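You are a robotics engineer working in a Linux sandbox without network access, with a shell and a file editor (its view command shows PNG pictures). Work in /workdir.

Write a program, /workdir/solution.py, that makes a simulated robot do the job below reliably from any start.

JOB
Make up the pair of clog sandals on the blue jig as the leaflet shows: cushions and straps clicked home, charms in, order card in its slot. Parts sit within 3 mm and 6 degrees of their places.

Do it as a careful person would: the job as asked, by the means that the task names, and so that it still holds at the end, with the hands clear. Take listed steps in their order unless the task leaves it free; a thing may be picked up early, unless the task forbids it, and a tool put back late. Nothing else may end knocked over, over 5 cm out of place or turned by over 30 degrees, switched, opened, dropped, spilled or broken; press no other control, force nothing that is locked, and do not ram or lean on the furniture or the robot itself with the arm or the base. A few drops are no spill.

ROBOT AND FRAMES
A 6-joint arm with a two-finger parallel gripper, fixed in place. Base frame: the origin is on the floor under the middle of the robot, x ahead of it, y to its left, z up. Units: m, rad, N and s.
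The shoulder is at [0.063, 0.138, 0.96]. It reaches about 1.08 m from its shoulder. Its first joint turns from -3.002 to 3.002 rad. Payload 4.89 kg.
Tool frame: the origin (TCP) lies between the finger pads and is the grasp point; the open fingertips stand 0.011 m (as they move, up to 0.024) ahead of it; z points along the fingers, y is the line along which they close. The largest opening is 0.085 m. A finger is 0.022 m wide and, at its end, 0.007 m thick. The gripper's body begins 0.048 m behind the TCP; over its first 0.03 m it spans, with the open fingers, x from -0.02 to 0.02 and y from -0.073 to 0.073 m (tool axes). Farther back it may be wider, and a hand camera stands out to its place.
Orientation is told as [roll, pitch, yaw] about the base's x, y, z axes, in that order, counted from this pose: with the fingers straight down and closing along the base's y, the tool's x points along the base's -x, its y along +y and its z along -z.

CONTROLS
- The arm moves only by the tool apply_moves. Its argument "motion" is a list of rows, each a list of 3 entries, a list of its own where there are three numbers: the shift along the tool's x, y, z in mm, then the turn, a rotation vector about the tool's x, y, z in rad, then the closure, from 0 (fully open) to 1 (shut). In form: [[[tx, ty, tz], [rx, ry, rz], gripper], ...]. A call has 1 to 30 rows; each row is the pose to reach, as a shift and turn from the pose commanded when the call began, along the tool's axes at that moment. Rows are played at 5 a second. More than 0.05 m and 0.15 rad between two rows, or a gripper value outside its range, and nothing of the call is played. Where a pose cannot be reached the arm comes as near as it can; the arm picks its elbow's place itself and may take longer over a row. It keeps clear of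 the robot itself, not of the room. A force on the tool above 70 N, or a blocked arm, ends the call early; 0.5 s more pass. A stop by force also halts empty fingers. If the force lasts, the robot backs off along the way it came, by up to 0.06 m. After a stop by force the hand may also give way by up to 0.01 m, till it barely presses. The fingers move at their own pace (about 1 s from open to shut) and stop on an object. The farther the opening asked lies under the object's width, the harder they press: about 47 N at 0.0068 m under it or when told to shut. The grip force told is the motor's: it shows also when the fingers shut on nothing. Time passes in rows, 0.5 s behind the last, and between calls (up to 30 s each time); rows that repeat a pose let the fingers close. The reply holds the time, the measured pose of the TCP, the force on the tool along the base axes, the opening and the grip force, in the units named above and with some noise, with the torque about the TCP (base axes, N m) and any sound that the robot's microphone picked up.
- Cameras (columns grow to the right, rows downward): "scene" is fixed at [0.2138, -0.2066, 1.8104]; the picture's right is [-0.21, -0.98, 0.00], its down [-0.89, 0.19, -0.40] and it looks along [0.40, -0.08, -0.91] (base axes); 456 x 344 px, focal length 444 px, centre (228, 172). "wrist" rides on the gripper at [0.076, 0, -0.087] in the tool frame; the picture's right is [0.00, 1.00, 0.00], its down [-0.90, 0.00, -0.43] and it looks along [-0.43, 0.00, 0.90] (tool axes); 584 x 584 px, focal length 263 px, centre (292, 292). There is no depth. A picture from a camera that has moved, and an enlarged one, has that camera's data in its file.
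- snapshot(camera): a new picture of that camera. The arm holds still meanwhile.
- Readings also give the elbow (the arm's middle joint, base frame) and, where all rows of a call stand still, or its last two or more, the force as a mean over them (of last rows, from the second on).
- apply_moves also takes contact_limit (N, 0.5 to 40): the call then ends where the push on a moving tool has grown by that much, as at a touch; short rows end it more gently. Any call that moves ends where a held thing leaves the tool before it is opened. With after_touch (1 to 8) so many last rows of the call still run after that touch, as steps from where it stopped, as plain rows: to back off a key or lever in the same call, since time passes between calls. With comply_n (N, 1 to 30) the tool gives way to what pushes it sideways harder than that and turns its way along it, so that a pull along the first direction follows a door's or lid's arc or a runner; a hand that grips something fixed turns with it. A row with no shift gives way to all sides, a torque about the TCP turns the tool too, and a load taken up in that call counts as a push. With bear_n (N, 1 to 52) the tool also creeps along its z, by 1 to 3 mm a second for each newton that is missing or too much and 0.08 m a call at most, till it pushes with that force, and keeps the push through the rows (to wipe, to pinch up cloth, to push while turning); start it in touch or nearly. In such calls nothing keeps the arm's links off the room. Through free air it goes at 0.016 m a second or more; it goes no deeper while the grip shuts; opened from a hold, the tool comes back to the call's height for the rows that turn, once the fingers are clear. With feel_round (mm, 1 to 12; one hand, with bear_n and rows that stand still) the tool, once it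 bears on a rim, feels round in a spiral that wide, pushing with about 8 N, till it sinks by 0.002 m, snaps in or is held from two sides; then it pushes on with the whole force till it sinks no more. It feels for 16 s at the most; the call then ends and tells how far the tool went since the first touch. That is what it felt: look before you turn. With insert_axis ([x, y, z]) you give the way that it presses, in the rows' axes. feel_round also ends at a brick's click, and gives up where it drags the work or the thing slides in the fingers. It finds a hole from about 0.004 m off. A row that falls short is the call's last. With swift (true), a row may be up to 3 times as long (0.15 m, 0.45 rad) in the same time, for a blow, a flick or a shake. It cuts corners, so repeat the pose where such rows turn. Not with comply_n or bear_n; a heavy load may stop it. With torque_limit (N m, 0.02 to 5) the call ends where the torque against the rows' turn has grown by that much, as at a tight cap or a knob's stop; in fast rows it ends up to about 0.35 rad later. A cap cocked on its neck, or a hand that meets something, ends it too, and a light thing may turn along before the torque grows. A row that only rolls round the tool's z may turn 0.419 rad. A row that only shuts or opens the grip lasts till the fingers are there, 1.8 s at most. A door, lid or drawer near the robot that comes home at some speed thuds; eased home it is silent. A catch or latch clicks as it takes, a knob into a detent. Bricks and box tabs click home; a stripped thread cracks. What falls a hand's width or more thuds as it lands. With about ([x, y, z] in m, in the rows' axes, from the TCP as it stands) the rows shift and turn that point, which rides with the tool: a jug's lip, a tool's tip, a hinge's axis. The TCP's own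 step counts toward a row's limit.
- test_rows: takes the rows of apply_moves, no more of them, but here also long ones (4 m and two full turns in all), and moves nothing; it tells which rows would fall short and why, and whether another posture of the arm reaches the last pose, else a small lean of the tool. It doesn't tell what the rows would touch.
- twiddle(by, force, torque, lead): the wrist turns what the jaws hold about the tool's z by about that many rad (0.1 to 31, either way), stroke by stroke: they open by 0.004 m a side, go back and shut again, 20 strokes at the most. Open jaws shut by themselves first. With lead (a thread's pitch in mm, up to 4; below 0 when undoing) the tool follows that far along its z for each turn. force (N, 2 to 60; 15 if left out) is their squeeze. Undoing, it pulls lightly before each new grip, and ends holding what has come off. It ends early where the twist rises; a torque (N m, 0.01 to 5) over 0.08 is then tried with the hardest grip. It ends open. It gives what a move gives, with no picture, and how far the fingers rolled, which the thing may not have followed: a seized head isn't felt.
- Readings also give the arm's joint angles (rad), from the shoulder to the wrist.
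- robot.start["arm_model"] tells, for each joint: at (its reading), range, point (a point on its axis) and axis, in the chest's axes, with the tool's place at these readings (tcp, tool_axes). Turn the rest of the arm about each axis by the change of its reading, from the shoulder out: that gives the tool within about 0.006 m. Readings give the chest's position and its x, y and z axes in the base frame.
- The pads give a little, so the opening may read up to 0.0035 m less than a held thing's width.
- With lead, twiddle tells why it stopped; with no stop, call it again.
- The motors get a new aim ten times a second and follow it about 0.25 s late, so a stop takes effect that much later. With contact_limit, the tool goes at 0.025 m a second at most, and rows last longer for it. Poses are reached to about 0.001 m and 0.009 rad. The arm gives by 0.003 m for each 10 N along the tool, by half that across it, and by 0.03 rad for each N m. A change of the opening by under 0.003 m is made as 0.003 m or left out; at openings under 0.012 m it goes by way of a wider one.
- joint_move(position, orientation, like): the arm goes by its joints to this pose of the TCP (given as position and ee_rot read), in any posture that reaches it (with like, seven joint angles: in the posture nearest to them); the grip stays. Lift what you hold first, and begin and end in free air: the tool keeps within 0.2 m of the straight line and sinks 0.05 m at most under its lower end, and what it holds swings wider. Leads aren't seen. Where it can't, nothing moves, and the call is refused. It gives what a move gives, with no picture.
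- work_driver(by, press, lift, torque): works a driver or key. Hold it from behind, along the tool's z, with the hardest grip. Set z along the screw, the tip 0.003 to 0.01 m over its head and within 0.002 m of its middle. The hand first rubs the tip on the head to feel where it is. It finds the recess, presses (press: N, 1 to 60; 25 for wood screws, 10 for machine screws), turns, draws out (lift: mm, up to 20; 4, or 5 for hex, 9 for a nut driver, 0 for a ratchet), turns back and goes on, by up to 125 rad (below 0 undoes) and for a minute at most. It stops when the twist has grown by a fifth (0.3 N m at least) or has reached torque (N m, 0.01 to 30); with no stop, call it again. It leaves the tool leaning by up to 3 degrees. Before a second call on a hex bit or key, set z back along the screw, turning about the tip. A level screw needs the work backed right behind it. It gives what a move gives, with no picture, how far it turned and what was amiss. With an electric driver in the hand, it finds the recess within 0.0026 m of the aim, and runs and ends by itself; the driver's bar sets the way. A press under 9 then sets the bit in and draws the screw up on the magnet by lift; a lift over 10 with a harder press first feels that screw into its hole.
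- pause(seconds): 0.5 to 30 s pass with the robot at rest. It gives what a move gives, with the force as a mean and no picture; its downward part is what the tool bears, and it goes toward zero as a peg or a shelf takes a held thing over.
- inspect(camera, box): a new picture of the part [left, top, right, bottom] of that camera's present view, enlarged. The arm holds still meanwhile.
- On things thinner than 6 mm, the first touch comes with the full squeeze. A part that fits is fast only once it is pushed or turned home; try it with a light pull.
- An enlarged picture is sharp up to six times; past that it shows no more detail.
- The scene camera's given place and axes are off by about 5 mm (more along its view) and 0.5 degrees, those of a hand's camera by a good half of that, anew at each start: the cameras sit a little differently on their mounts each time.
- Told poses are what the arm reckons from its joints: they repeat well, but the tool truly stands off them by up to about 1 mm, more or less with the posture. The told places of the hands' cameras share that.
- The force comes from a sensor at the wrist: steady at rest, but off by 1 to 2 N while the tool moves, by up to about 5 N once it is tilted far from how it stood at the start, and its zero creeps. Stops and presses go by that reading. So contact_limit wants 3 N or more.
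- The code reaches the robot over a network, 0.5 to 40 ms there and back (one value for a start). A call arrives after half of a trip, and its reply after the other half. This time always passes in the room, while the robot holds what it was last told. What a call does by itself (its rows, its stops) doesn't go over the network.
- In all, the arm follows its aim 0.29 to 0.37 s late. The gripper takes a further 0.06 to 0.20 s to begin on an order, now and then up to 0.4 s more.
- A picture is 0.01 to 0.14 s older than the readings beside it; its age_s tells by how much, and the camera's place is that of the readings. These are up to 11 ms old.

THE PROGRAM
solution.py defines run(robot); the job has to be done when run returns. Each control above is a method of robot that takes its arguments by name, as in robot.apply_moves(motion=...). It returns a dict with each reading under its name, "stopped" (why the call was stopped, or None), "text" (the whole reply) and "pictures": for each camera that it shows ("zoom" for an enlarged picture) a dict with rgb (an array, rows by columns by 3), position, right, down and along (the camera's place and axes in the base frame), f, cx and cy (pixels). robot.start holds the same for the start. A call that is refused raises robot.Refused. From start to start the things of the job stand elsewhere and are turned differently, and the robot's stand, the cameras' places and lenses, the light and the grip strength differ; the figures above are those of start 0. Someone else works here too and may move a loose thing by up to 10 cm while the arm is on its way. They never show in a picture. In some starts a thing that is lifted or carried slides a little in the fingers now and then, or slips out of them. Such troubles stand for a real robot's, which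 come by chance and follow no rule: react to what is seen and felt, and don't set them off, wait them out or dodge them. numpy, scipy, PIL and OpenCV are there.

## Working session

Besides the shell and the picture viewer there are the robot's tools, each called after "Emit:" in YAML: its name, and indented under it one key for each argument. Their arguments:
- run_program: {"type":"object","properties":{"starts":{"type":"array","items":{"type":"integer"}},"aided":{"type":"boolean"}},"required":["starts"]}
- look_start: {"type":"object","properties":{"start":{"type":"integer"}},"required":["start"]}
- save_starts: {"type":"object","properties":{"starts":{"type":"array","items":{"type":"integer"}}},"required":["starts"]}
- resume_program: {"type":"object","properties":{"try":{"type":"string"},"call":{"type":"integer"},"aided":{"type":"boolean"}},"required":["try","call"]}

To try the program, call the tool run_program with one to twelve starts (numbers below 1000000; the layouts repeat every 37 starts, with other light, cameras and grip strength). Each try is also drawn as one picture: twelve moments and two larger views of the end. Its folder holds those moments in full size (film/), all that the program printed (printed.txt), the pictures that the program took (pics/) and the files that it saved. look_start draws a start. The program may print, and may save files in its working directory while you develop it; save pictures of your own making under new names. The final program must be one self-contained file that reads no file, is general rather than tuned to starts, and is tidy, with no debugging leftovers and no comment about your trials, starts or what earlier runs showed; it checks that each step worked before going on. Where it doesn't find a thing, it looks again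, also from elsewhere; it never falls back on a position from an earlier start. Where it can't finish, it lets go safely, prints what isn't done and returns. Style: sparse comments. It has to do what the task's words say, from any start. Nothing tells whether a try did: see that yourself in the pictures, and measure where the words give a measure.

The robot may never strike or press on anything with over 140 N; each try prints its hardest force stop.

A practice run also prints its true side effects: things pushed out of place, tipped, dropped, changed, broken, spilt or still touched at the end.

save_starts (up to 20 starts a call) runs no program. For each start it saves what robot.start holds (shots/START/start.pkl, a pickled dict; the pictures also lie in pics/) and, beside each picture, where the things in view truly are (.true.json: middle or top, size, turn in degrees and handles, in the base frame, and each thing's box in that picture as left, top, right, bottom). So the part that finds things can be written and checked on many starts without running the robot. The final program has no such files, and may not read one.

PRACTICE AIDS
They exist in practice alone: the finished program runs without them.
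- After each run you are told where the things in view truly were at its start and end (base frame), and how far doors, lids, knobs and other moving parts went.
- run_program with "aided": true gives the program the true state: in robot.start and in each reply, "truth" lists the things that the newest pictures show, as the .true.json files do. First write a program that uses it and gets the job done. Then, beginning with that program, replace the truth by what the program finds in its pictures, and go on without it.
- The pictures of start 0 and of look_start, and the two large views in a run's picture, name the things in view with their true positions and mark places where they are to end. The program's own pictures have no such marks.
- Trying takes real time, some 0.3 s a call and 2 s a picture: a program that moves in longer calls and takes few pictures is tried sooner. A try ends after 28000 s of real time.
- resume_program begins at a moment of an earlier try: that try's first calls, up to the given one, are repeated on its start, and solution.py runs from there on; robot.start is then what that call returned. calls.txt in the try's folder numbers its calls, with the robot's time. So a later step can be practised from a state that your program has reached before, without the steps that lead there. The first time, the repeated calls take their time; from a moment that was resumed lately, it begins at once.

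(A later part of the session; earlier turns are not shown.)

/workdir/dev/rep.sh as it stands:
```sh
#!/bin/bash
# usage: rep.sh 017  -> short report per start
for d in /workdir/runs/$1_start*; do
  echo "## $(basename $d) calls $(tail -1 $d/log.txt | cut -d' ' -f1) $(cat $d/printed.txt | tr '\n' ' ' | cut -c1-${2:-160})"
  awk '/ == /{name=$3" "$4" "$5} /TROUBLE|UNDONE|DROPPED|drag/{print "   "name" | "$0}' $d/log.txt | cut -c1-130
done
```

```bash
cd /workdir; dev/rep.sh 024 50 | grep -v "injected drop" | cut -c1-125
```

```text
## 024_start37 calls c299 Stopped: the left heel tip could not be fitted Tra
   left heel tip | c49 DROPPED heel tip [-98.8 55.4 66.1] holds True
   left heel tip | c52 TROUBLE the heel tip has slipped out
   left heel tip | c72 TROUBLE stopped in row 3: the force on the tool passed its limit at 77 N (the readings are from after 
   left heel tip | c100 TROUBLE stopped in row 3: the force on the tool passed its limit at 77 N (the readings are from after
   left heel tip | c128 TROUBLE stopped in row 3: the force on the tool passed its limit at 82 N (the readings are from after
   left heel tip | c154 TROUBLE stopped in row 14: the force on the tool passed its limit at 83 N (the readings are from afte
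   left heel tip | c184 DROPPED heel tip [-120.7 -194.9 83.4] holds False
   left heel tip | c206 TROUBLE stopped in row 1: the force on the tool passed its limit at 77 N (the readings are from after
   left heel tip | c232 TROUBLE stopped in row 3: the force on the tool passed its limit at 82 N (the readings are from after
   left heel tip | c262 TROUBLE stopped in row 1: the force on the tool passed its limit at 78 N (the readings are from after
   left heel tip | c288 TROUBLE stopped in row 3: the force on the tool passed its limit at 81 N (the readings are from after
## 024_start47 calls c744 The sandals are made up. 
   left heel tip | c50 DROPPED heel tip [-98.1 56.0 64.4] holds False
   right heel 1 | c137 DROPPED heel [-98.5 -55.9 89.8] holds False
   left toe strap | c283 TROUBLE stopped in row 8: the held thing left the tool; the commanded pose is now the measured one
   left toe strap | c318 TROUBLE stopped in row 26: the held thing left the tool; the commanded pose is now the measured one
   left instep strap | c402 DROPPED instep strap [13.9 59.6 83.5] holds False
   right instep strap | c438 DROPPED instep strap [14.3 -59.2 82.3] holds False
   right daisy 1 | c527 DROPPED daisy [45.8 -72.3 98.3] holds False
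   right daisy 1 | c549 TROUBLE stopped in row 21: the held thing left the tool; the commanded pose is now the measured one
   right daisy 2 | c598 DROPPED daisy [71.2 -44.7 103.8] holds False
## 024_start48 calls c978 The sandals are made up. 
   left heel 1 | c96 DROPPED heel [-97.4 55.6 89.5] holds False
   right heel 1 | c143 DROPPED heel [-98.5 -55.3 90.1] holds False
   left sole 1 | c190 DROPPED left sole [-10.8 55.6 78.8] holds False
   left sole 3 | c207 TROUBLE the left sole does not sit in its place
   left cushion 1 | c268 DROPPED cushion [-98.7 55.7 86.8] holds False
   left cushion 3 | c288 DROPPED cushion [-98.7 56.3 86.7] holds False
   left instep strap | c434 DROPPED instep strap [29.8 290.5 74.5] holds False
   left instep strap | c448 TROUBLE the arm fell short
   left instep strap | c484 TROUBLE the instep strap is held too awkwardly
   right instep strap | c557 DROPPED instep strap [13.7 -59.1 84.0] holds False
   right instep strap | c587 TROUBLE the instep strap has moved
   right instep strap | c605 TROUBLE stopped in row 1: the held thing left the tool; the commanded pose is now the measured o
   left daisy 1 | c655 TROUBLE stopped in row 21: the held thing left the tool; the commanded pose is now the measured one
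   left daisy 2 | c701 DROPPED daisy [41.8 184.5 91.7] holds False
   right daisy 1 | c767 DROPPED daisy [-13.9 -128.6 99.1] holds False
   right daisy 2 | c819 drag [-18.4 -18.4 0.0] touch [-0.2 0.2 -0.7]
   right daisy 2 | c821    dragged [-18.2 -18.5 -0.4] [-2.5 -0.5 5.6]
   right daisy 2 | c834 TROUBLE the daisy cannot be taken
## 024_start49 calls c1218 Stopped: the order card could not be fitted Traceb
   left heel 1 | c95 TROUBLE the fingers did not get hold of the heel
   left heel 3 | c115 DROPPED heel [-70.0 134.1 84.2] holds False
   right heel 1 | c158 DROPPED heel [-98.8 -55.1 89.8] holds False
   right sole 1 | c225 DROPPED right sole [-10.5 -54.8 77.5] holds False
   left toe strap | c326 DROPPED toe strap [107.2 237.2 92.8] holds False
   right toe strap | c395 DROPPED toe strap [45.3 -96.3 92.3] holds False
   right toe strap | c413 TROUBLE stopped in row 21: the held thing left the tool; the commanded pose is now the measured one
   right instep strap | c522 TROUBLE the fingers did not get hold of the instep strap
   right instep strap | c542 DROPPED instep strap [55.6 -126.2 125.4] holds False
   right instep strap | c562 DROPPED instep strap [-59.6 -256.8 85.8] holds False
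   right daisy 1 | c664 TROUBLE the arm fell short
   right daisy 1 | c686 DROPPED daisy [-60.4 -278.5 91.2] holds False
   left stud 1 | c761 DROPPED stud [-154.0 -286.8 38.8] holds False
   right stud 1 | c845 DROPPED stud [-64.4 -279.3 35.1] holds False
   order card 1 | c917 TROUBLE the order card does not go in
   order card 3 | c938 drag [0.0 26.0 0.0] touch [-0.1 0.0 -3.3]
   order card 3 | c940    dragged [0.3 24.9 -3.6] [-0.4 -1.4 3.2]
   order card 4 | c953 drag [-9.9 -24.0 0.0] touch [0.5 -0.1 -4.4]
   order card 4 | c955    dragged [-9.3 -24.3 -6.0] [-0.4 1.2 0.3]
   order card 5 | c968 drag [-24.0 -9.9 0.0] touch [-0.5 -0.2 -0.6]
   order card 5 | c970    dragged [-23.0 -9.5 -0.8] [1.1 1.6 4.3]
   order card 6 | c983 drag [-9.9 -24.0 0.0] touch [-0.1 -0.2 -1.5]
   order card 6 | c985    dragged [-9.4 -23.5 -1.5] [-0.6 3.1 4.5]
   order card 7 | c998 drag [-18.4 18.4 0.0] touch [-0.1 0.1 -0.6]
   order card 7 | c1000    dragged [-18.0 17.8 -0.8] [0.4 -0.7 4.7]
   order card 8 | c1013 drag [0.0 26.0 0.0] touch [-0.2 -0.6 -1.0]
   order card 8 | c1015    dragged [-0.1 25.3 -1.1] [-1.0 -1.3 3.4]
   order card 9 | c1028 drag [-24.0 -9.9 0.0] touch [-0.1 -0.5 -0.7]
   order card 9 | c1030    dragged [-23.6 -9.7 -0.6] [1.2 2.2 4.8]
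   order card 10 | c1043 drag [24.0 -9.9 0.0] touch [-0.3 -0.1 -1.1]
   order card 10 | c1045    dragged [23.3 -9.5 -1.3] [-3.5 1.2 5.7]
   order card 11 | c1058 drag [-18.4 -18.4 0.0] touch [-0.4 0.4 -0.3]
   order card 11 | c1060    dragged [-17.7 -17.7 -0.5] [0.5 0.9 2.1]
   order card 12 | c1073 drag [24.0 -9.9 0.0] touch [0.2 -0.1 -0.9]
   order card 12 | c1075    dragged [24.1 -9.5 -1.0] [-3.7 0.8 5.9]
   order card 13 | c1088 drag [-24.0 -9.9 0.0] touch [-0.0 0.6 -0.9]
   order card 13 | c1090    dragged [-23.2 -9.4 -1.0] [1.2 0.8 2.8]
   order card 14 | c1103 drag [26.0 0.0 0.0] touch [-0.5 0.2 -1.1]
   order card 14 | c1105    dragged [25.5 0.1 -1.3] [-3.0 0.6 6.1]
   order card 15 | c1118 drag [-24.0 -9.9 0.0] touch [-0.2 0.4 -1.1]
   order card 15 | c1120    dragged [-23.5 -9.9 -1.2] [0.8 1.4 2.9]
   order card 16 | c1133 drag [-26.0 0.0 0.0] touch [0.2 -0.4 -1.0]
   order card 16 | c1135    dragged [-24.5 0.3 -1.1] [0.8 0.4 4.6]
   order card 18 | c1176 TROUBLE the order card is not where it was seen
## 024_start50 calls c1313 Stopped: the right daisy 2 could not be fitted Tra
   left toe strap | c240 DROPPED toe strap [60.8 53.9 99.4] holds False
   left toe strap | c277 DROPPED toe strap [18.8 111.8 90.6] holds False
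   right toe strap | c344 DROPPED toe strap [53.8 -23.1 111.2] holds False
   left instep strap | c412 DROPPED instep strap [53.7 217.1 130.4] holds False
   left instep strap | c449 DROPPED instep strap [12.0 60.4 82.2] holds False
   left instep strap | c477 TROUBLE the instep strap does not sit in its place
   right instep strap | c528 DROPPED instep strap [13.6 -58.4 82.7] holds False
   right instep strap | c566 DROPPED instep strap [-82.9 205.8 132.6] holds False
   left daisy 2 | c646 DROPPED daisy [65.2 31.5 98.3] holds False
## 024_start53 calls c195 Stopped: the left heel tip could not be fitted Tra
   left heel tip | c50 DROPPED heel tip [-106.8 148.1 83.1] holds False
   left heel tip | c80 TROUBLE the heel tip has moved
   left heel tip | c94 TROUBLE the heel tip has moved
   left heel tip | c108 TROUBLE the heel tip has moved
   left heel tip | c122 TROUBLE the heel tip has moved
   left heel tip | c136 TROUBLE the heel tip has moved
   left heel tip | c150 TROUBLE the heel tip has moved
   left heel tip | c164 TROUBLE the heel tip has moved
   left heel tip | c178 TROUBLE the heel tip has moved
   left heel tip | c192 TROUBLE the heel tip has moved
## 024_start54 calls c1076 The sandals are made up. 
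   left heel tip | c51 DROPPED heel tip [-97.8 56.5 66.5] holds False
   right heel tip | c78 DROPPED heel tip [-118.5 -140.5 82.9] holds False
   left sole 1 | c211 DROPPED left sole [-10.9 54.1 86.8] holds False
   right sole 1 | c263 DROPPED right sole [-10.2 -55.8 77.7] holds False
   right sole 3 | c294 TROUBLE the right sole does not sit in its place
   right cushion 1 | c363 DROPPED cushion [-160.4 -246.2 84.4] holds False
   left toe strap | c411 DROPPED toe strap [62.9 49.8 78.4] holds False
   left daisy 1 | c567 TROUBLE the daisy has moved
   left daisy 1 | c615 DROPPED daisy [-0.5 125.6 96.4] holds False
   left daisy 2 | c699 DROPPED daisy [137.3 -211.9 83.2] holds False
   right daisy 2 | c859 DROPPED daisy [60.5 -69.1 98.8] holds False
   left stud 1 | c933 DROPPED stud [4.1 130.1 102.7] holds False
## 024_start55 calls c1194 Stopped: the right toe strap could not be fitted T
   right heel tip | c76 DROPPED heel tip [-97.3 -56.5 63.1] holds True
   left heel 1 | c146 DROPPED heel [-96.9 55.8 89.2] holds False
   right heel 1 | c193 DROPPED heel [-52.2 -281.6 88.2] holds False
   left sole 1 | c238 DROPPED left sole [-8.6 55.0 76.9] holds False
   left sole 3 | c269 TROUBLE the left sole does not sit in its place
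   right cushion 1 | c360 DROPPED cushion [-112.4 -243.3 73.5] holds False
   left toe strap | c470 DROPPED toe strap [63.3 102.3 85.9] holds False
   left toe strap | c508 DROPPED toe strap [62.8 53.2 78.8] holds False
   left toe strap | c520 TROUBLE the toe strap is not where it was seen
   left toe strap | c538 TROUBLE stopped in row 7: the held thing left the tool; the commanded pose is now the measured one
## 024_start76 calls c895 Stopped: the left stud could not be fitted Traceba
   right heel 1 | c147 DROPPED heel [-98.2 -55.4 89.6] holds False
   right heel 3 | c170 DROPPED heel [-98.9 -54.8 89.5] holds False
   right sole 1 | c241 DROPPED right sole [-9.1 -53.8 77.7] holds False
   left cushion 1 | c284 DROPPED cushion [-100.7 164.0 78.5] holds False
   left cushion 3 | c304 DROPPED cushion [-99.9 55.9 87.3] holds False
   left toe strap | c387 DROPPED toe strap [-122.2 -257.8 110.2] holds False
   right toe strap | c458 DROPPED toe strap [62.4 -52.7 78.3] holds False
   left instep strap | c527 DROPPED instep strap [15.7 58.5 81.7] holds False
   right instep strap | c600 DROPPED instep strap [14.8 -57.2 87.4] holds True
   right instep strap | c603 TROUBLE the instep strap has slipped out
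   left daisy 2 | c709 DROPPED daisy [39.2 -32.5 97.2] holds False
   right daisy 2 | c800 DROPPED daisy [63.1 -37.8 100.4] holds False
   left stud 3 | c859 TROUBLE there is no free way
   left stud 3 | c861 TROUBLE there is no free way
   left stud 3 | c863 TROUBLE there is no free way
   left stud 3 | c865 TROUBLE there is no free way
   left stud 3 | c867 TROUBLE there is no free way
   left stud 3 | c869 TROUBLE there is no free way
   left stud 3 | c871 TROUBLE there is no free way
   left stud 3 | c873 TROUBLE there is no free way
   left stud 3 | c875 TROUBLE there is no free way
   left stud 3 | c877 TROUBLE there is no free way
   left stud 3 | c879 TROUBLE there is no free way
   left stud 3 | c881 TROUBLE there is no free way
   left stud 3 | c883 TROUBLE there is no free way
   left stud 3 | c885 TROUBLE there is no free way
   left stud 3 | c887 TROUBLE there is no free way
   left stud 3 | c889 TROUBLE there is no free way
   left stud 3 | c891 TROUBLE there is no free way
   left stud 3 | c893 TROUBLE there is no free way
```

```bash
cd /workdir; sed -n 4,75p runs/024_start37/log.txt | grep -v "trace" | cut -c1-190; sed -n 66,76p runs/024_start37/text.txt | cut -c1-420
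```

```text
c35 == left heel tip 1
c41    shot 3 examine heel tip 0.84
c41 examined heel tip 0.84 [-141.5 330.3 0.2]r[0.0 0.0 18.6] tilt 0.05 moved [-0.1 -0.1 0.2]
c41 plan direct cost 0.07 w 30.00 gap 6.00 short 0.00 slants 0.05 0.00 place [-98.5 56.3 15.0]r[0.0 0.0 0.0]
c43    shot 4 hover heel tip 0.97
c43 hover 0.97 [-0.1 -0.1 -0.0] [0.0 0.2 -0.1]
c45 gripped 30.00 of 30.00 force 43.20 [-0.0 -0.3 0.0] None [0.4 -0.9 0.1]
c49 DROPPED heel tip [-98.8 55.4 66.1] holds True
c49 TROUBLE injected drop
c52 TROUBLE the heel tip has slipped out
c58    shot 5 round left sole 0.90 right sole 0.93
c58 missing [('heel tip', 1)]
c58 == left heel tip 4
c64    shot 7 examine heel tip 0.87
c64 examined heel tip 0.87 [-130.4 -305.1 0.2]r[0.0 -0.0 0.1] tilt 0.02 moved [0.1 -0.2 0.2]
c64 plan direct cost 0.07 w 30.00 gap 6.00 short 0.00 slants 0.02 0.00 place [-98.5 56.3 15.0]r[0.0 0.0 0.0]
c66    shot 8 hover heel tip 0.96
c66 hover 0.96 [-0.1 -0.3 -0.0] [0.1 0.1 -0.1]
c68 gripped 30.00 of 30.00 force 42.90 [-0.0 0.2 0.5] None [0.2 0.5 0.4]
c71 in hand 0.36 0.69 [4.6 -0.0 -0.7] [-0.5 15.4 -0.6]
c71    shot 9 in hand heel tip 0.69
c72 TROUBLE stopped in row 3: the force on the tool passed its limit at 77 N (the readings are from after the stop); the commanded pose is now the measured one
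c76 in hand 0.54 0.76 [2.2 -0.1 -2.8] [0.1 8.4 -0.4]
c76    shot 10 in hand heel tip 0.76
c78 in hand 0.80 0.88 [0.7 -0.1 -1.4] [-0.0 0.6 -0.9]
c78    shot 11 in hand heel tip 0.88
c79 set down [-0.6 0.9 0.2]
c86    shot 12 round left sole 0.90 right sole 0.93
c86 missing [('heel tip', 1)]
c86 == left heel tip 6
c92    shot 14 examine heel tip 0.85
c92 examined heel tip 0.85 [-131.1 -303.7 0.2]r[-0.0 0.1 0.3] tilt 0.06 moved [0.0 0.8 -0.2]
c92 plan direct cost 0.07 w 30.00 gap 6.00 short 0.00 slants 0.06 0.00 place [-98.5 56.3 15.0]r[0.0 0.0 0.0]
c94    shot 15 hover heel tip 0.96
c94 hover 0.96 [0.2 -0.2 -0.0] [0.1 0.1 -0.0]
c96 gripped 30.00 of 30.00 force 43.00 [-0.2 -0.2 0.5] None [0.3 -0.2 -0.6]
c99 in hand 0.40 0.84 [4.3 0.0 -2.0] [-0.8 14.0 -0.3]
c99    shot 16 in hand heel tip 0.84
c100 TROUBLE stopped in row 3: the force on the tool passed its limit at 77 N (the readings are from after the stop); the commanded pose is now the measured one
c104 in hand 0.61 0.88 [2.0 -0.2 -2.2] [0.7 7.8 0.1]
c104    shot 17 in hand heel tip 0.88
c106 in hand 0.88 0.88 [0.1 -0.1 -0.1] [0.2 0.0 0.1]
c106    shot 18 in hand heel tip 0.88
c107 set down [0.0 -0.1 0.6]
c114    shot 19 round left sole 0.90 right sole 0.93
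c114 missing [('heel tip', 1)]
c114 == left heel tip 8
c120    shot 21 examine heel tip 0.72
c120 examined heel tip 0.72 [-130.6 -303.3 0.2]r[0.0 -0.0 -0.2] tilt 0.03 moved [0.2 0.7 -0.5]
c120 plan direct cost 0.07 w 30.00 gap 6.00 short 0.00 slants 0.03 0.00 place [-98.5 56.3 15.0]r[0.0 0.0 0.0]
c122    shot 22 hover heel tip 0.96
c122 hover 0.96 [-0.0 -0.1 -0.0] [0.1 0.2 -0.1]
c124 gripped 30.00 of 30.00 force 43.60 [-0.1 0.2 0.4] None [0.4 -0.3 0.4]
c127 in hand 0.37 0.83 [4.7 -0.0 -1.6] [-0.7 15.0 -0.7]
c127    shot 23 in hand heel tip 0.83
c128 TROUBLE stopped in row 3: the force on the tool passed its limit at 82 N (the readings are from after the stop); the commanded pose is now the measured one
c132 in hand 0.49 0.86 [2.7 -0.2 -3.8] [0.6 10.5 -0.4]
c132    shot 24 in hand heel tip 0.86
c134 in hand 0.86 0.86 [0.0 -0.0 -0.1] [0.1 0.0 -0.0]
c134    shot 25 in hand heel tip 0.86
c135 set down [0.1 -0.3 0.7]
c142    shot 26 round left sole 0.90 right sole 0.93
c142 missing [('heel tip', 1)]
c142 == left heel tip 10
c66 inspect {'camera': 'wrist', 'box': [231, 228, 345, 342]} 0 5.12 times; it has an f, cx and cy of its own
c67 apply_moves {'contact_limit': 6} 10 time_s: 124.5 | position: [0.329, -0.4142, 0.7876] | ee_rot: [-0.003, 0.0, -2.358] | ft_force: [0.0, 0.1, 0.4] | moment: [0.01, 0.01, 0.01] | grip_width: 0.0414 | grasp_force: 0.0 | 
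c68 apply_moves {} 2 time_s: 126.8 | position: [0.329, -0.4142, 0.7878] | ee_rot: [-0.003, 0.0, -2.358] | ft_force: [-0.1, 0.1, 0.7] | mean force: [0.13, 0.18, 0.51] | moment: [0.01, -0.02, 0.0] | grip_width: 0.03 | grasp_force: 42.9 | 
c69 apply_moves {} 4 time_s: 128.3 | position: [0.3287, -0.4142, 0.812] | ee_rot: [-0.003, 0.0, -2.358] | ft_force: [0.2, 0.4, -1.2] | moment: [-0.05, 0.03, 0.01] | grip_width: 0.03 | grasp_force: 43.5 | 
c70 apply_moves {} 14 time_s: 131.7 | position: [0.6069, -0.1812, 0.8444] | ee_rot: [0.017, 0.003, -2.359] | ft_force: [-14.0, 0.0, 37.1] | moment: [-0.14, -0.39, -0.03] | grip_width: 0.03 | grasp_force: 44.1 | 
c71 inspect {'camera': 'wrist', 'box': [209, 250, 365, 406]} 0 3.74 times; it has an f, cx and cy of its own
c72 apply_moves {} 3 time_s: 133.6 | position: [0.6143, -0.1764, 0.8446] | ee_rot: [0.019, -0.213, -2.368] | ft_force: [-5.9, -2.2, 9.7] | moment: [-0.21, 0.14, -0.1] | grip_width: 0.03 | grasp_force: 43.8 | stops so far: 1, the hardest at 77 N | stopped in row 3: the force on the tool passed its limit at 77 N (the readings are from after the stop); the commanded pose is now the measured one
c73 pause {'seconds': 1.0} 0 time_s: 135.1 | position: [0.6147, -0.1759, 0.8448] | ee_rot: [0.021, -0.218, -2.369] | ft_force: [-5.4, -1.5, 9.0] | mean force: [-5.45, -1.72, 8.85] | moment: [-0.32, 0.01, -0.06] | grip_width: 0.03 | grasp_force: 43.8 | stops so far: 1, the hardest at 77 N
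c74 apply_moves {} 5 time_s: 136.7 | position: [0.6142, -0.1761, 0.8727] | ee_rot: [0.016, -0.211, -2.363] | ft_force: [-0.5, 0.1, -0.7] | moment: [-0.01, -0.06, 0.01] | grip_width: 0.03 | grasp_force: 43.4 | stops so far: 1, the hardest at 77 N
c75 apply_moves {} 13 time_s: 140.2 | position: [0.3342, -0.4108, 0.8096] | ee_rot: [-0.012, -0.267, -2.363] | ft_force: [-0.6, 0.1, 0.0] | moment: [0.0, -0.08, 0.02] | grip_width: 0.03 | grasp_force: 43.1 | stops so far: 1, the hardest at 77 N
c76 inspect {'camera': 'wrist', 'box': [206, 249, 371, 414]} 0 3.54 times; it has an f, cx and cy of its own
```

```bash
cd /workdir; sed -n 10,45p runs/024_start53/log.txt | grep -v "trace" | cut -c1-190; python3 dev/shots.py 024_start37:5,12 024_start53:$(grep -n "shot.*\(examine\|hover\)" runs/024_start53/log.txt | sed -n 3,6p | awk '{print $3}' | paste -sd,) -s 400 -c 5
```

```text
c43    shot 4 hover heel tip 0.95
c43 hover 0.95 [-0.2 0.1 -0.1] [0.2 -0.1 0.0]
c45 gripped 30.00 of 30.00 force 38.50 [0.3 -0.2 0.8] None [0.6 -0.1 -0.3]
c50 DROPPED heel tip [-106.8 148.1 83.1] holds False
c50 TROUBLE injected drop
c56    shot 5 round left sole 0.93 right sole 0.93
c56 missing []
c56 == left heel tip 3
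c62    shot 7 examine heel tip 0.86
c62 examined heel tip 0.86 [-137.8 151.0 27.6]r[3.6 -138.5 110.9] tilt 102.64 moved [-0.1 0.1 -0.2]
c62 plan staged cost 0.86 w 30.00 gap 6.00 short 0.00 slants 6.21 25.52 place [-107.1 289.9 27.6]r[-92.8 -92.8 50.4]
c64    shot 8 hover heel tip 0.84
c64 hover 0.84 [0.2 0.2 -0.1] [0.4 -0.1 -0.1]
c66 gripped 30.00 of 30.00 force 42.60 [0.1 0.3 0.4] None [-0.1 0.3 0.1]
c69 in hand 0.77 0.77 [-0.1 0.1 0.0] [0.0 -0.5 -0.1]
c69    shot 9 in hand heel tip 0.77
c70 set down [0.0 0.6 0.2]
c72 == left heel tip 4
c78    shot 11 examine heel tip 0.79
c78 examined heel tip 0.79 [-108.5 288.9 26.4]r[-90.6 -91.7 47.1] tilt 122.00 moved [-1.7 -0.4 -1.1]
c78 plan direct cost 2.86 w 30.00 gap 6.00 short 0.00 slants 69.60 52.50 place [-98.5 56.3 15.0]r[0.0 0.0 0.0]
c80    shot 12 hover heel tip 0.35
c80 hover 0.35 [0.3 0.4 -0.0] [0.0 -0.0 0.0]
c80 TROUBLE the heel tip has moved
c86    shot 13 round left sole 0.93 right sole 0.93
c86 missing []
c86 == left heel tip 6
c92    shot 15 examine heel tip 0.81
c92 examined heel tip 0.81 [-108.6 289.1 26.5]r[-90.5 -91.8 47.3] tilt 121.96 moved [-0.1 0.1 0.1]
c92 plan direct cost 2.86 w 30.00 gap 6.00 short 0.00 slants 69.57 52.50 place [-98.5 56.3 15.0]r[0.0 0.0 0.0]
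```

View /workdir/tmp/a.png

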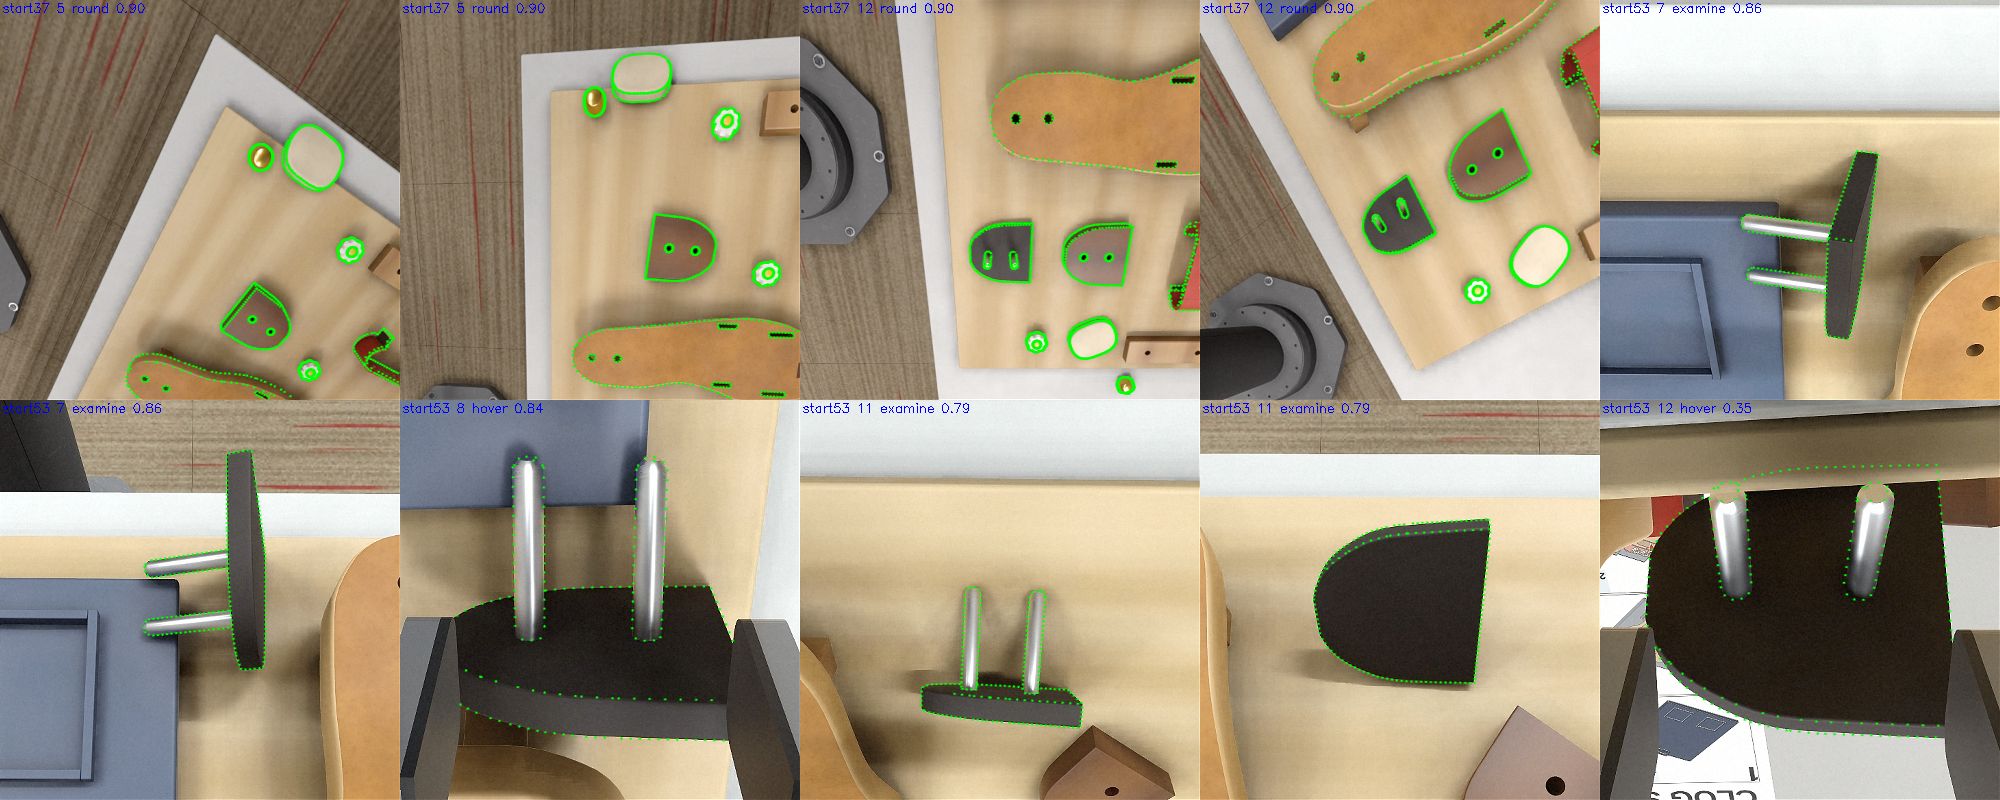

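```bash
cd /workdir; f(){ grep -n "^c$2 " runs/$1/text.txt | cut -c1-700; grep -B4 "^c$2 TROUBLE" runs/$1/log.txt | cut -c1-200; echo; }; f 024_start48 448; f 024_start49 664; f 022_start51 367; grep -h "out of reach\|leant" runs/02[1-4]*/text.txt | sed 's/.*grasp_force//' | cut -c1-300 | head -20
```

```text
448:c448 apply_moves {} 12 time_s: 718.1 | position: [0.8223, -0.2399, 0.8471] | ee_rot: [-0.082, 1.034, 1.33] | ft_force: [-1.3, 0.1, 0.8] | moment: [0.04, -0.09, 0.18] | grip_width: 0.0851 | grasp_force: 0.0 | out of reach, approached as far as the arm can: row 9 (row 9: the arm would meet the robot's body; short by 0.002 m and 0.052 rad) | 
c442    shot 112 trace right sole 0.90
c446    shot 113 examine instep strap 0.76
c446 examined instep strap 0.76 [92.2 255.3 13.1]r[-41.4 -82.7 -41.4] tilt 89.84 moved [0.6 -0.4 1.0]
c446 plan direct cost 2.09 w 82.00 gap 6.00 short 0.00 slants 59.84 30.00 place [14.6 60.8 27.0]r[-0.0 0.0 -179.6]
c448 TROUBLE the arm fell short

664:c664 apply_moves {} 17 time_s: 1233.7 | position: [0.1952, -0.5338, 0.8433] | ee_rot: [-0.03, 1.021, 0.438] | ft_force: [-0.7, 1.2, -0.4] | moment: [-0.18, 0.01, 0.22] | grip_width: 0.0336 | grasp_force: 0.1 | out of reach, approached as far as the arm can: row 15 (row 15: the arm would meet the robot's body; short by 0.027 m and 0.035 rad) | 
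c657    shot 181 trace right sole 0.81
c663    shot 182 examine daisy 0.70
c663 examined daisy 0.70 [-56.9 -486.1 11.7]r[-121.9 -132.2 -0.6] tilt 179.59 moved [0.7 0.7 1.2]
c663 plan staged cost 2.37 w 21.60 gap 6.00 short 0.42 slants 59.59 38.25 place [-146.7 -278.9 9.0]r[55.5 -61.5 24.7]
c664 TROUBLE the arm fell short

367:c367 apply_moves {} 8 time_s: 824.6 | position: [0.7899, 0.0035, 0.8476] | ee_rot: [-0.478, 1.005, 1.281] | ft_force: [-0.5, -1.6, 3.3] | moment: [0.48, 0.15, 0.24] | grip_width: 0.0852 | grasp_force: 0.0 | out of reach, approached as far as the arm can: row 3 (row 3: the arm would meet the robot's body; short by 0.007 m and 0.122 rad) | 
c361    shot 99 trace right sole 0.82
c365    shot 100 examine toe strap 0.67
c365 examined toe strap 0.67 [-102.2 289.0 15.8]r[-110.4 29.8 110.1] tilt 90.18 moved [1.4 0.1 1.3]
c365 plan direct cost 2.36 w 82.00 gap 6.00 short 0.00 slants 67.68 22.50 place [63.3 53.3 27.0]r[0.0 -0.0 0.1]
c367 TROUBLE the arm fell short

: 0.1 | out of reach, approached as far as the arm can: row 27 (row 27: the arm would meet the robot's body; short by 0.004 m and 0.07 rad) | 
: 0.1 | out of reach, approached as far as the arm can: row 13 (row 13: the arm would meet the robot's body; short by 0.012 m and 0.035 rad) | 
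: 0.0 | out of reach, approached as far as the arm can: row 6 (row 6: the arm would meet the robot's body; short by 0.004 m and 0.087 rad) | 
: 0.0 | out of reach, approached as far as the arm can: row 3 (row 3: the arm would meet the robot's body; short by 0.007 m and 0.122 rad) | 
: 0.0 | out of reach, approached as far as the arm can: row 9 (row 9: the arm would meet the robot's body; short by 0.002 m and 0.052 rad) | 
: 0.0 | out of reach, approached as far as the arm can: row 9 (row 9: the arm would meet the robot's body; short by 0.006 m and 0.0 rad) | 
: 0.1 | out of reach, approached as far as the arm can: row 15 (row 15: the arm would meet the robot's body; short by 0.027 m and 0.035 rad) | 
: 0.1 | out of reach, approached as far as the arm can: row 1 (row 1: the arm would meet the robot's body; short by 0.004 m and 0.0 rad) | 
: 0.2 | out of reach, approached as far as the arm can: row 1 (row 1: the arm would meet the robot's body; short by 0.008 m and 0.0 rad) | 
: 0.0 | out of reach, approached as far as the arm can: row 1 (row 1: the arm would meet the robot's body; short by 0.008 m and 0.0 rad) | 
: 0.2 | out of reach, approached as far as the arm can: row 1 (row 1: the arm would meet the robot's body; short by 0.008 m and 0.0 rad) | 
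: 0.0 | out of reach, approached as far as the arm can: row 1 (row 1: the arm would meet the robot's body; short by 0.008 m and 0.0 rad) | 
: 0.1 | out of reach, approached as far as the arm can: row 1 (row 1: the arm would meet the robot's body; short by 0.008 m and 0.0 rad) | 
: 0.1 | out of reach, approached as far as the arm can: row 1 (row 1: the arm would meet the robot's body; short by 0.008 m and 0.0 rad) | 
: 0.1 | out of reach, approached as far as the arm can: row 1 (row 1: the arm would meet the robot's body; short by 0.008 m and 0.0 rad) | 
: 0.1 | out of reach, approached as far as the arm can: row 1 (row 1: the arm would meet the robot's body; short by 0.008 m and 0.0 rad) | 
: 0.0 | out of reach, approached as far as the arm can: row 1 (row 1: the arm would meet the robot's body; short by 0.008 m and 0.0 rad) | 
: 0.1 | out of reach, approached as far as the arm can: row 1 (row 1: the arm would meet the robot's body; short by 0.008 m and 0.0 rad) | 
: 0.0 | out of reach, approached as far as the arm can: row 1 (row 1: the arm would meet the robot's body; short by 0.008 m and 0.0 rad) | 
: 0.0 | out of reach, approached as far as the arm can: row 1 (row 1: the arm would meet the robot's body; short by 0.008 m and 0.0 rad) | 
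```

```bash
cd /workdir; awk '/== left stud 1/{p=1} p' runs/024_start76/log.txt | grep -v trace | head -32 | cut -c1-190; grep "^c85[3-9] \|^c86[01] " runs/024_start76/text.txt | cut -c1-330; echo; awk '/== order card 1/{p=1} p' runs/024_start49/log.txt | grep -v trace | head -60 | cut -c1-170
```

```text
c821 == left stud 1
c831    shot 222 examine stud 0.88
c831 examined stud 0.88 [76.9 455.7 13.1]r[124.3 129.6 0.4] tilt 179.48 moved [-0.8 -0.8 2.7]
c831 plan staged cost 0.25 w 18 gap 6.00 short 0.00 slants 14.89 14.89 place [-154.1 -286.0 21.1]r[130.3 123.6 0.4]
c833    shot 223 hover stud 0.92
c833 hover 0.92 [0.1 0.3 -0.0] [-0.0 0.0 0.0]
c835 gripped 18.00 of 18 force 31.30 [1.3 0.6 0.9] None [-0.1 0.1 -0.2]
c838 in hand 0.87 0.87 [-0.4 0.1 0.0] [0.2 -0.3 0.0]
c838    shot 224 in hand stud 0.87
c839 set down [0.3 -0.5 0.2]
c841 == left stud 2
c849    shot 228 examine stud 0.92
c849 examined stud 0.92 [-153.6 -286.1 21.4]r[46.9 173.8 0.0] tilt 179.98 moved [0.1 0.4 0.0]
c849 plan staged cost 2.19 w 18 gap 6.00 short 0.00 slants 44.98 53.00 place [-161.3 -293.5 7.8]r[-0.8 89.6 72.9]
c851    shot 229 hover stud 0.94
c851 hover 0.94 [-0.5 -0.1 0.0] [-0.0 0.0 -0.0]
c853 gripped 18.00 of 18 force 35.30 [-0.1 3.0 3.9] None [-0.2 -0.5 0.3]
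c856 in hand 0.85 0.85 [-0.3 0.0 -0.3] [-0.0 -0.3 -0.0]
c856    shot 230 in hand stud 0.85
c857 set down [-0.5 -0.4 1.8]
c859 == left stud 3
c859 TROUBLE there is no free way
c861 TROUBLE there is no free way
c863 TROUBLE there is no free way
c865 TROUBLE there is no free way
c867 TROUBLE there is no free way
c869 TROUBLE there is no free way
c871 TROUBLE there is no free way
c873 TROUBLE there is no free way
c875 TROUBLE there is no free way
c877 TROUBLE there is no free way
c879 TROUBLE there is no free way
c853 apply_moves {} 2 time_s: 1582.6 | position: [0.3388, -0.392, 0.7744] | ee_rot: [0.003, 0.782, -0.522] | ft_force: [2.0, 2.2, 4.6] | mean force: [2.02, 2.23, 3.86] | moment: [-0.33, -0.17, 0.37] | grip_width: 0.018 | grasp_force: 35.3 | 
c854 apply_moves {} 4 time_s: 1584.0 | position: [0.3384, -0.3916, 0.7995] | ee_rot: [0.003, 0.78, -0.522] | ft_force: [1.4, 1.7, 2.6] | moment: [-0.21, -0.13, 0.26] | grip_width: 0.018 | grasp_force: 34.9 | 
c855 apply_moves {} 30 time_s: 1590.7 | position: [0.3081, -0.3837, 0.7968] | ee_rot: [-0.019, -0.93, 0.021] | ft_force: [2.0, -1.7, -2.4] | moment: [0.12, 0.04, 0.16] | grip_width: 0.018 | grasp_force: 35.4 | 
c856 inspect {'camera': 'wrist', 'box': [241, 283, 339, 381]} 0 5.96 times; it has an f, cx and cy of its own
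c857 apply_moves {'contact_limit': 3.5} 15 time_s: 1594.5 | position: [0.3082, -0.3835, 0.7728] | ee_rot: [-0.031, -0.927, 0.031] | ft_force: [1.8, -1.6, -1.2] | moment: [0.11, 0.08, 0.13] | grip_width: 0.018 | grasp_force: 35.3 | stopped in row 15: the force on the tool changed by as much as was asked; the commanded pose now li
c858 apply_moves {} 2 time_s: 1595.8 | position: [0.3083, -0.3835, 0.7729] | ee_rot: [-0.024, -0.92, 0.028] | ft_force: [1.6, -1.1, -1.7] | mean force: [1.69, -1.38, -1.72] | moment: [0.08, 0.09, 0.09] | grip_width: 0.0253 | grasp_force: 0.0 | 
c859 apply_moves {} 5 time_s: 1597.4 | position: [0.273, -0.3832, 0.8003] | ee_rot: [-0.026, -0.92, 0.028] | ft_force: [2.2, -1.2, -2.6] | moment: [0.08, 0.03, 0.09] | grip_width: 0.0253 | grasp_force: 0.0 | 
c860 pause {'seconds': 1.0} 0 time_s: 1599.5 | position: [0.2731, -0.3832, 0.8001] | ee_rot: [-0.025, -0.92, 0.028] | ft_force: [2.2, -1.4, -2.5] | mean force: [2.26, -1.32, -2.42] | moment: [0.09, 0.05, 0.1] | grip_width: 0.0253 | grasp_force: 0.0 | 
c861 apply_moves {} 3 time_s: 1600.7 | position: [0.2728, -0.384, 0.8252] | ee_rot: [-0.026, -0.918, 0.028] | ft_force: [2.3, -1.6, -2.0] | moment: [0.11, 0.1, 0.13] | grip_width: 0.0253 | grasp_force: 0.1 | 

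c878 == order card 1
c884    shot 249 examine order card 0.78
c884 examined order card 0.78 [148.0 -199.6 3.4]r[0.0 -6.3 -0.0] tilt 6.25 moved [1.1 0.1 -0.4]
c884 plan direct cost 0.10 w 1.60 gap 6.00 short 0.00 slants 6.25 0.00 place [135.2 0.2 16.5]r[0.0 -0.0 0.1]
c886    shot 250 hover order card 0.92
c886 hover 0.92 [-0.1 0.0 0.0] [0.0 -0.1 -0.0]
c888 gripped 1.60 of 1.60 force 29.90 [-1.3 0.7 0.9] None [-0.3 -0.1 0.4]
c891 in hand 0.86 0.86 [0.1 0.2 0.1] [-0.1 -0.3 -0.6]
c891    shot 251 in hand order card 0.86
c893 refit jig 0.81 0.17 [0.1 -0.1] -0.05 -> [0.2 -0.0] -0.00
c893    shot 252 refit jig 0.81
c896    landed 1 [-0.1 -0.1 -0.1] [-0.1 -0.0 -0.1]
c897    lowered [0.4 0.0 10.2] short 0 [-0.0 0.4 1.1] stopped in row 9: the force on the tool changed by as much a
c898    lowered [0.5 0.0 10.2] short 0 [-0.1 0.5 1.0] stopped in row 5: the force on the tool changed by as much a
c901 in hand 0.86 0.86 [0.1 0.0 0.1] [-0.0 -0.2 -0.1]
c901    shot 253 in hand order card 0.86
c903 refit jig 0.82 0.16 [0.0 -0.1] -0.03 -> [0.2 -0.1] -0.03
c903    shot 254 refit jig 0.82
c907 in hand 0.84 0.84 [0.1 -0.1 0.1] [0.1 -0.4 0.1]
c907    shot 255 in hand order card 0.84
c909 refit jig 0.84 0.16 [0.3 0.2] 0.01 -> [0.6 0.0] -0.02
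c909    shot 256 refit jig 0.84
c913 in hand 0.83 0.83 [0.1 -0.0 0.1] [0.0 -0.4 0.0]
c913    shot 257 in hand order card 0.83
c915 refit jig 0.81 0.17 [-0.3 0.2] -0.01 -> [0.3 0.3] -0.03
c915    shot 258 refit jig 0.81
c917 TROUBLE the order card does not go in
c921 in hand 0.83 0.83 [0.0 0.1 0.1] [-0.1 0.0 -0.1]
c921    shot 259 in hand order card 0.83
c922 set down [0.9 -0.3 21.2]
c929    shot 260 round order card 0.75
c929 missing []
c929 == order card 3
c935    shot 264 examine order card 0.71
c935 examined order card 0.71 [104.0 -198.9 0.3]r[0.5 65.3 -0.7] tilt 65.35 moved [-2.0 0.5 -1.7]
c938 drag [0.0 26.0 0.0] touch [-0.1 0.0 -3.3]
c940    dragged [0.3 24.9 -3.6] [-0.4 -1.4 3.2]
c945    shot 265 round order card 0.82
c945 missing []
c945 == order card 4
c951    shot 269 examine order card 0.77
c951 examined order card 0.77 [143.7 -176.1 19.9]r[-150.4 1.1 97.2] tilt 114.25 moved [-0.1 -0.0 -0.4]
c953 drag [-9.9 -24.0 0.0] touch [0.5 -0.1 -4.4]
c955    dragged [-9.3 -24.3 -6.0] [-0.4 1.2 0.3]
c960    shot 270 round order card 0.80
c960 missing []
c960 == order card 5
c966    shot 274 examine order card 0.83
c966 examined order card 0.83 [89.0 -189.6 1.7]r[126.8 0.3 125.5] tilt 90.57 moved [0.1 0.5 0.7]
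c968 drag [-24.0 -9.9 0.0] touch [-0.5 -0.2 -0.6]
c970    dragged [-23.0 -9.5 -0.8] [1.1 1.6 4.3]
c975    shot 275 round order card 0.70
c975 missing []
c975 == order card 6
c981    shot 279 examine order card 0.79
c981 examined order card 0.79 [112.3 -199.6 1.4]r[-2.0 -88.8 0.2] tilt 88.79 moved [0.5 0.8 -0.4]
c983 drag [-9.9 -24.0 0.0] touch [-0.1 -0.2 -1.5]
c985    dragged [-9.4 -23.5 -1.5] [-0.6 3.1 4.5]
c990    shot 280 round order card 0.71
c990 missing []
```

```bash
cd /workdir && wc -l dev/*.py && ls runs | tail -5 && cat dev/build.py
```

```text
   209 dev/arm.py
    35 dev/base.py
   188 dev/bench.py
    15 dev/build.py
    13 dev/data.py
    85 dev/dbg.py
     9 dev/dbgfmt.py
    36 dev/drop.py
    23 dev/ex1.py
    31 dev/ex2.py
    38 dev/ex3.py
     8 dev/ex4.py
    29 dev/ex5.py
   272 dev/geom.py
   519 dev/job.py
    61 dev/mfit.py
   125 dev/models.py
    57 dev/parts.py
   177 dev/plan.py
   413 dev/scene.py
    43 dev/shots.py
    10 dev/slides.py
    16 dev/stats.py
     4 dev/sub.py
   103 dev/survey.py
   109 dev/vision.py
  2628 total
024_start50
024_start53
024_start54
024_start55
024_start76
import sys,re,os
os.chdir('/workdir/dev')
final='--final' in sys.argv; extra=[a for a in sys.argv[1:] if a!='--final']
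mods=[m for m in['geom','models','parts','vision','scene','arm','plan','survey','bench','job'] if os.path.exists(m+'.py')]
head=open('head.py').read() if os.path.exists('head.py') else ''
body=[]
for f in [m+'.py' for m in mods]+([] if final else ['dbg.py'])+extra:
    s=open(f).read()
    s=re.sub(r'^from (geom|models|parts|scene|vision|arm|plan|survey|bench|job) import \*\n','',s,flags=re.M)
    if head and f[:-3] in mods: s=re.sub(r'^(import|from) .*\n','',s,flags=re.M)
    if final: s=re.sub(r'^.*#dbg\n','',s,flags=re.M)
    body.append(s.strip('\n'))
open('/workdir/solution.py','w').write(head+'\n\n\n'.join(body)+'\n')
compile(open('/workdir/solution.py').read(),'solution.py','exec')
print(sum(1 for _ in open('/workdir/solution.py')),'lines')
```

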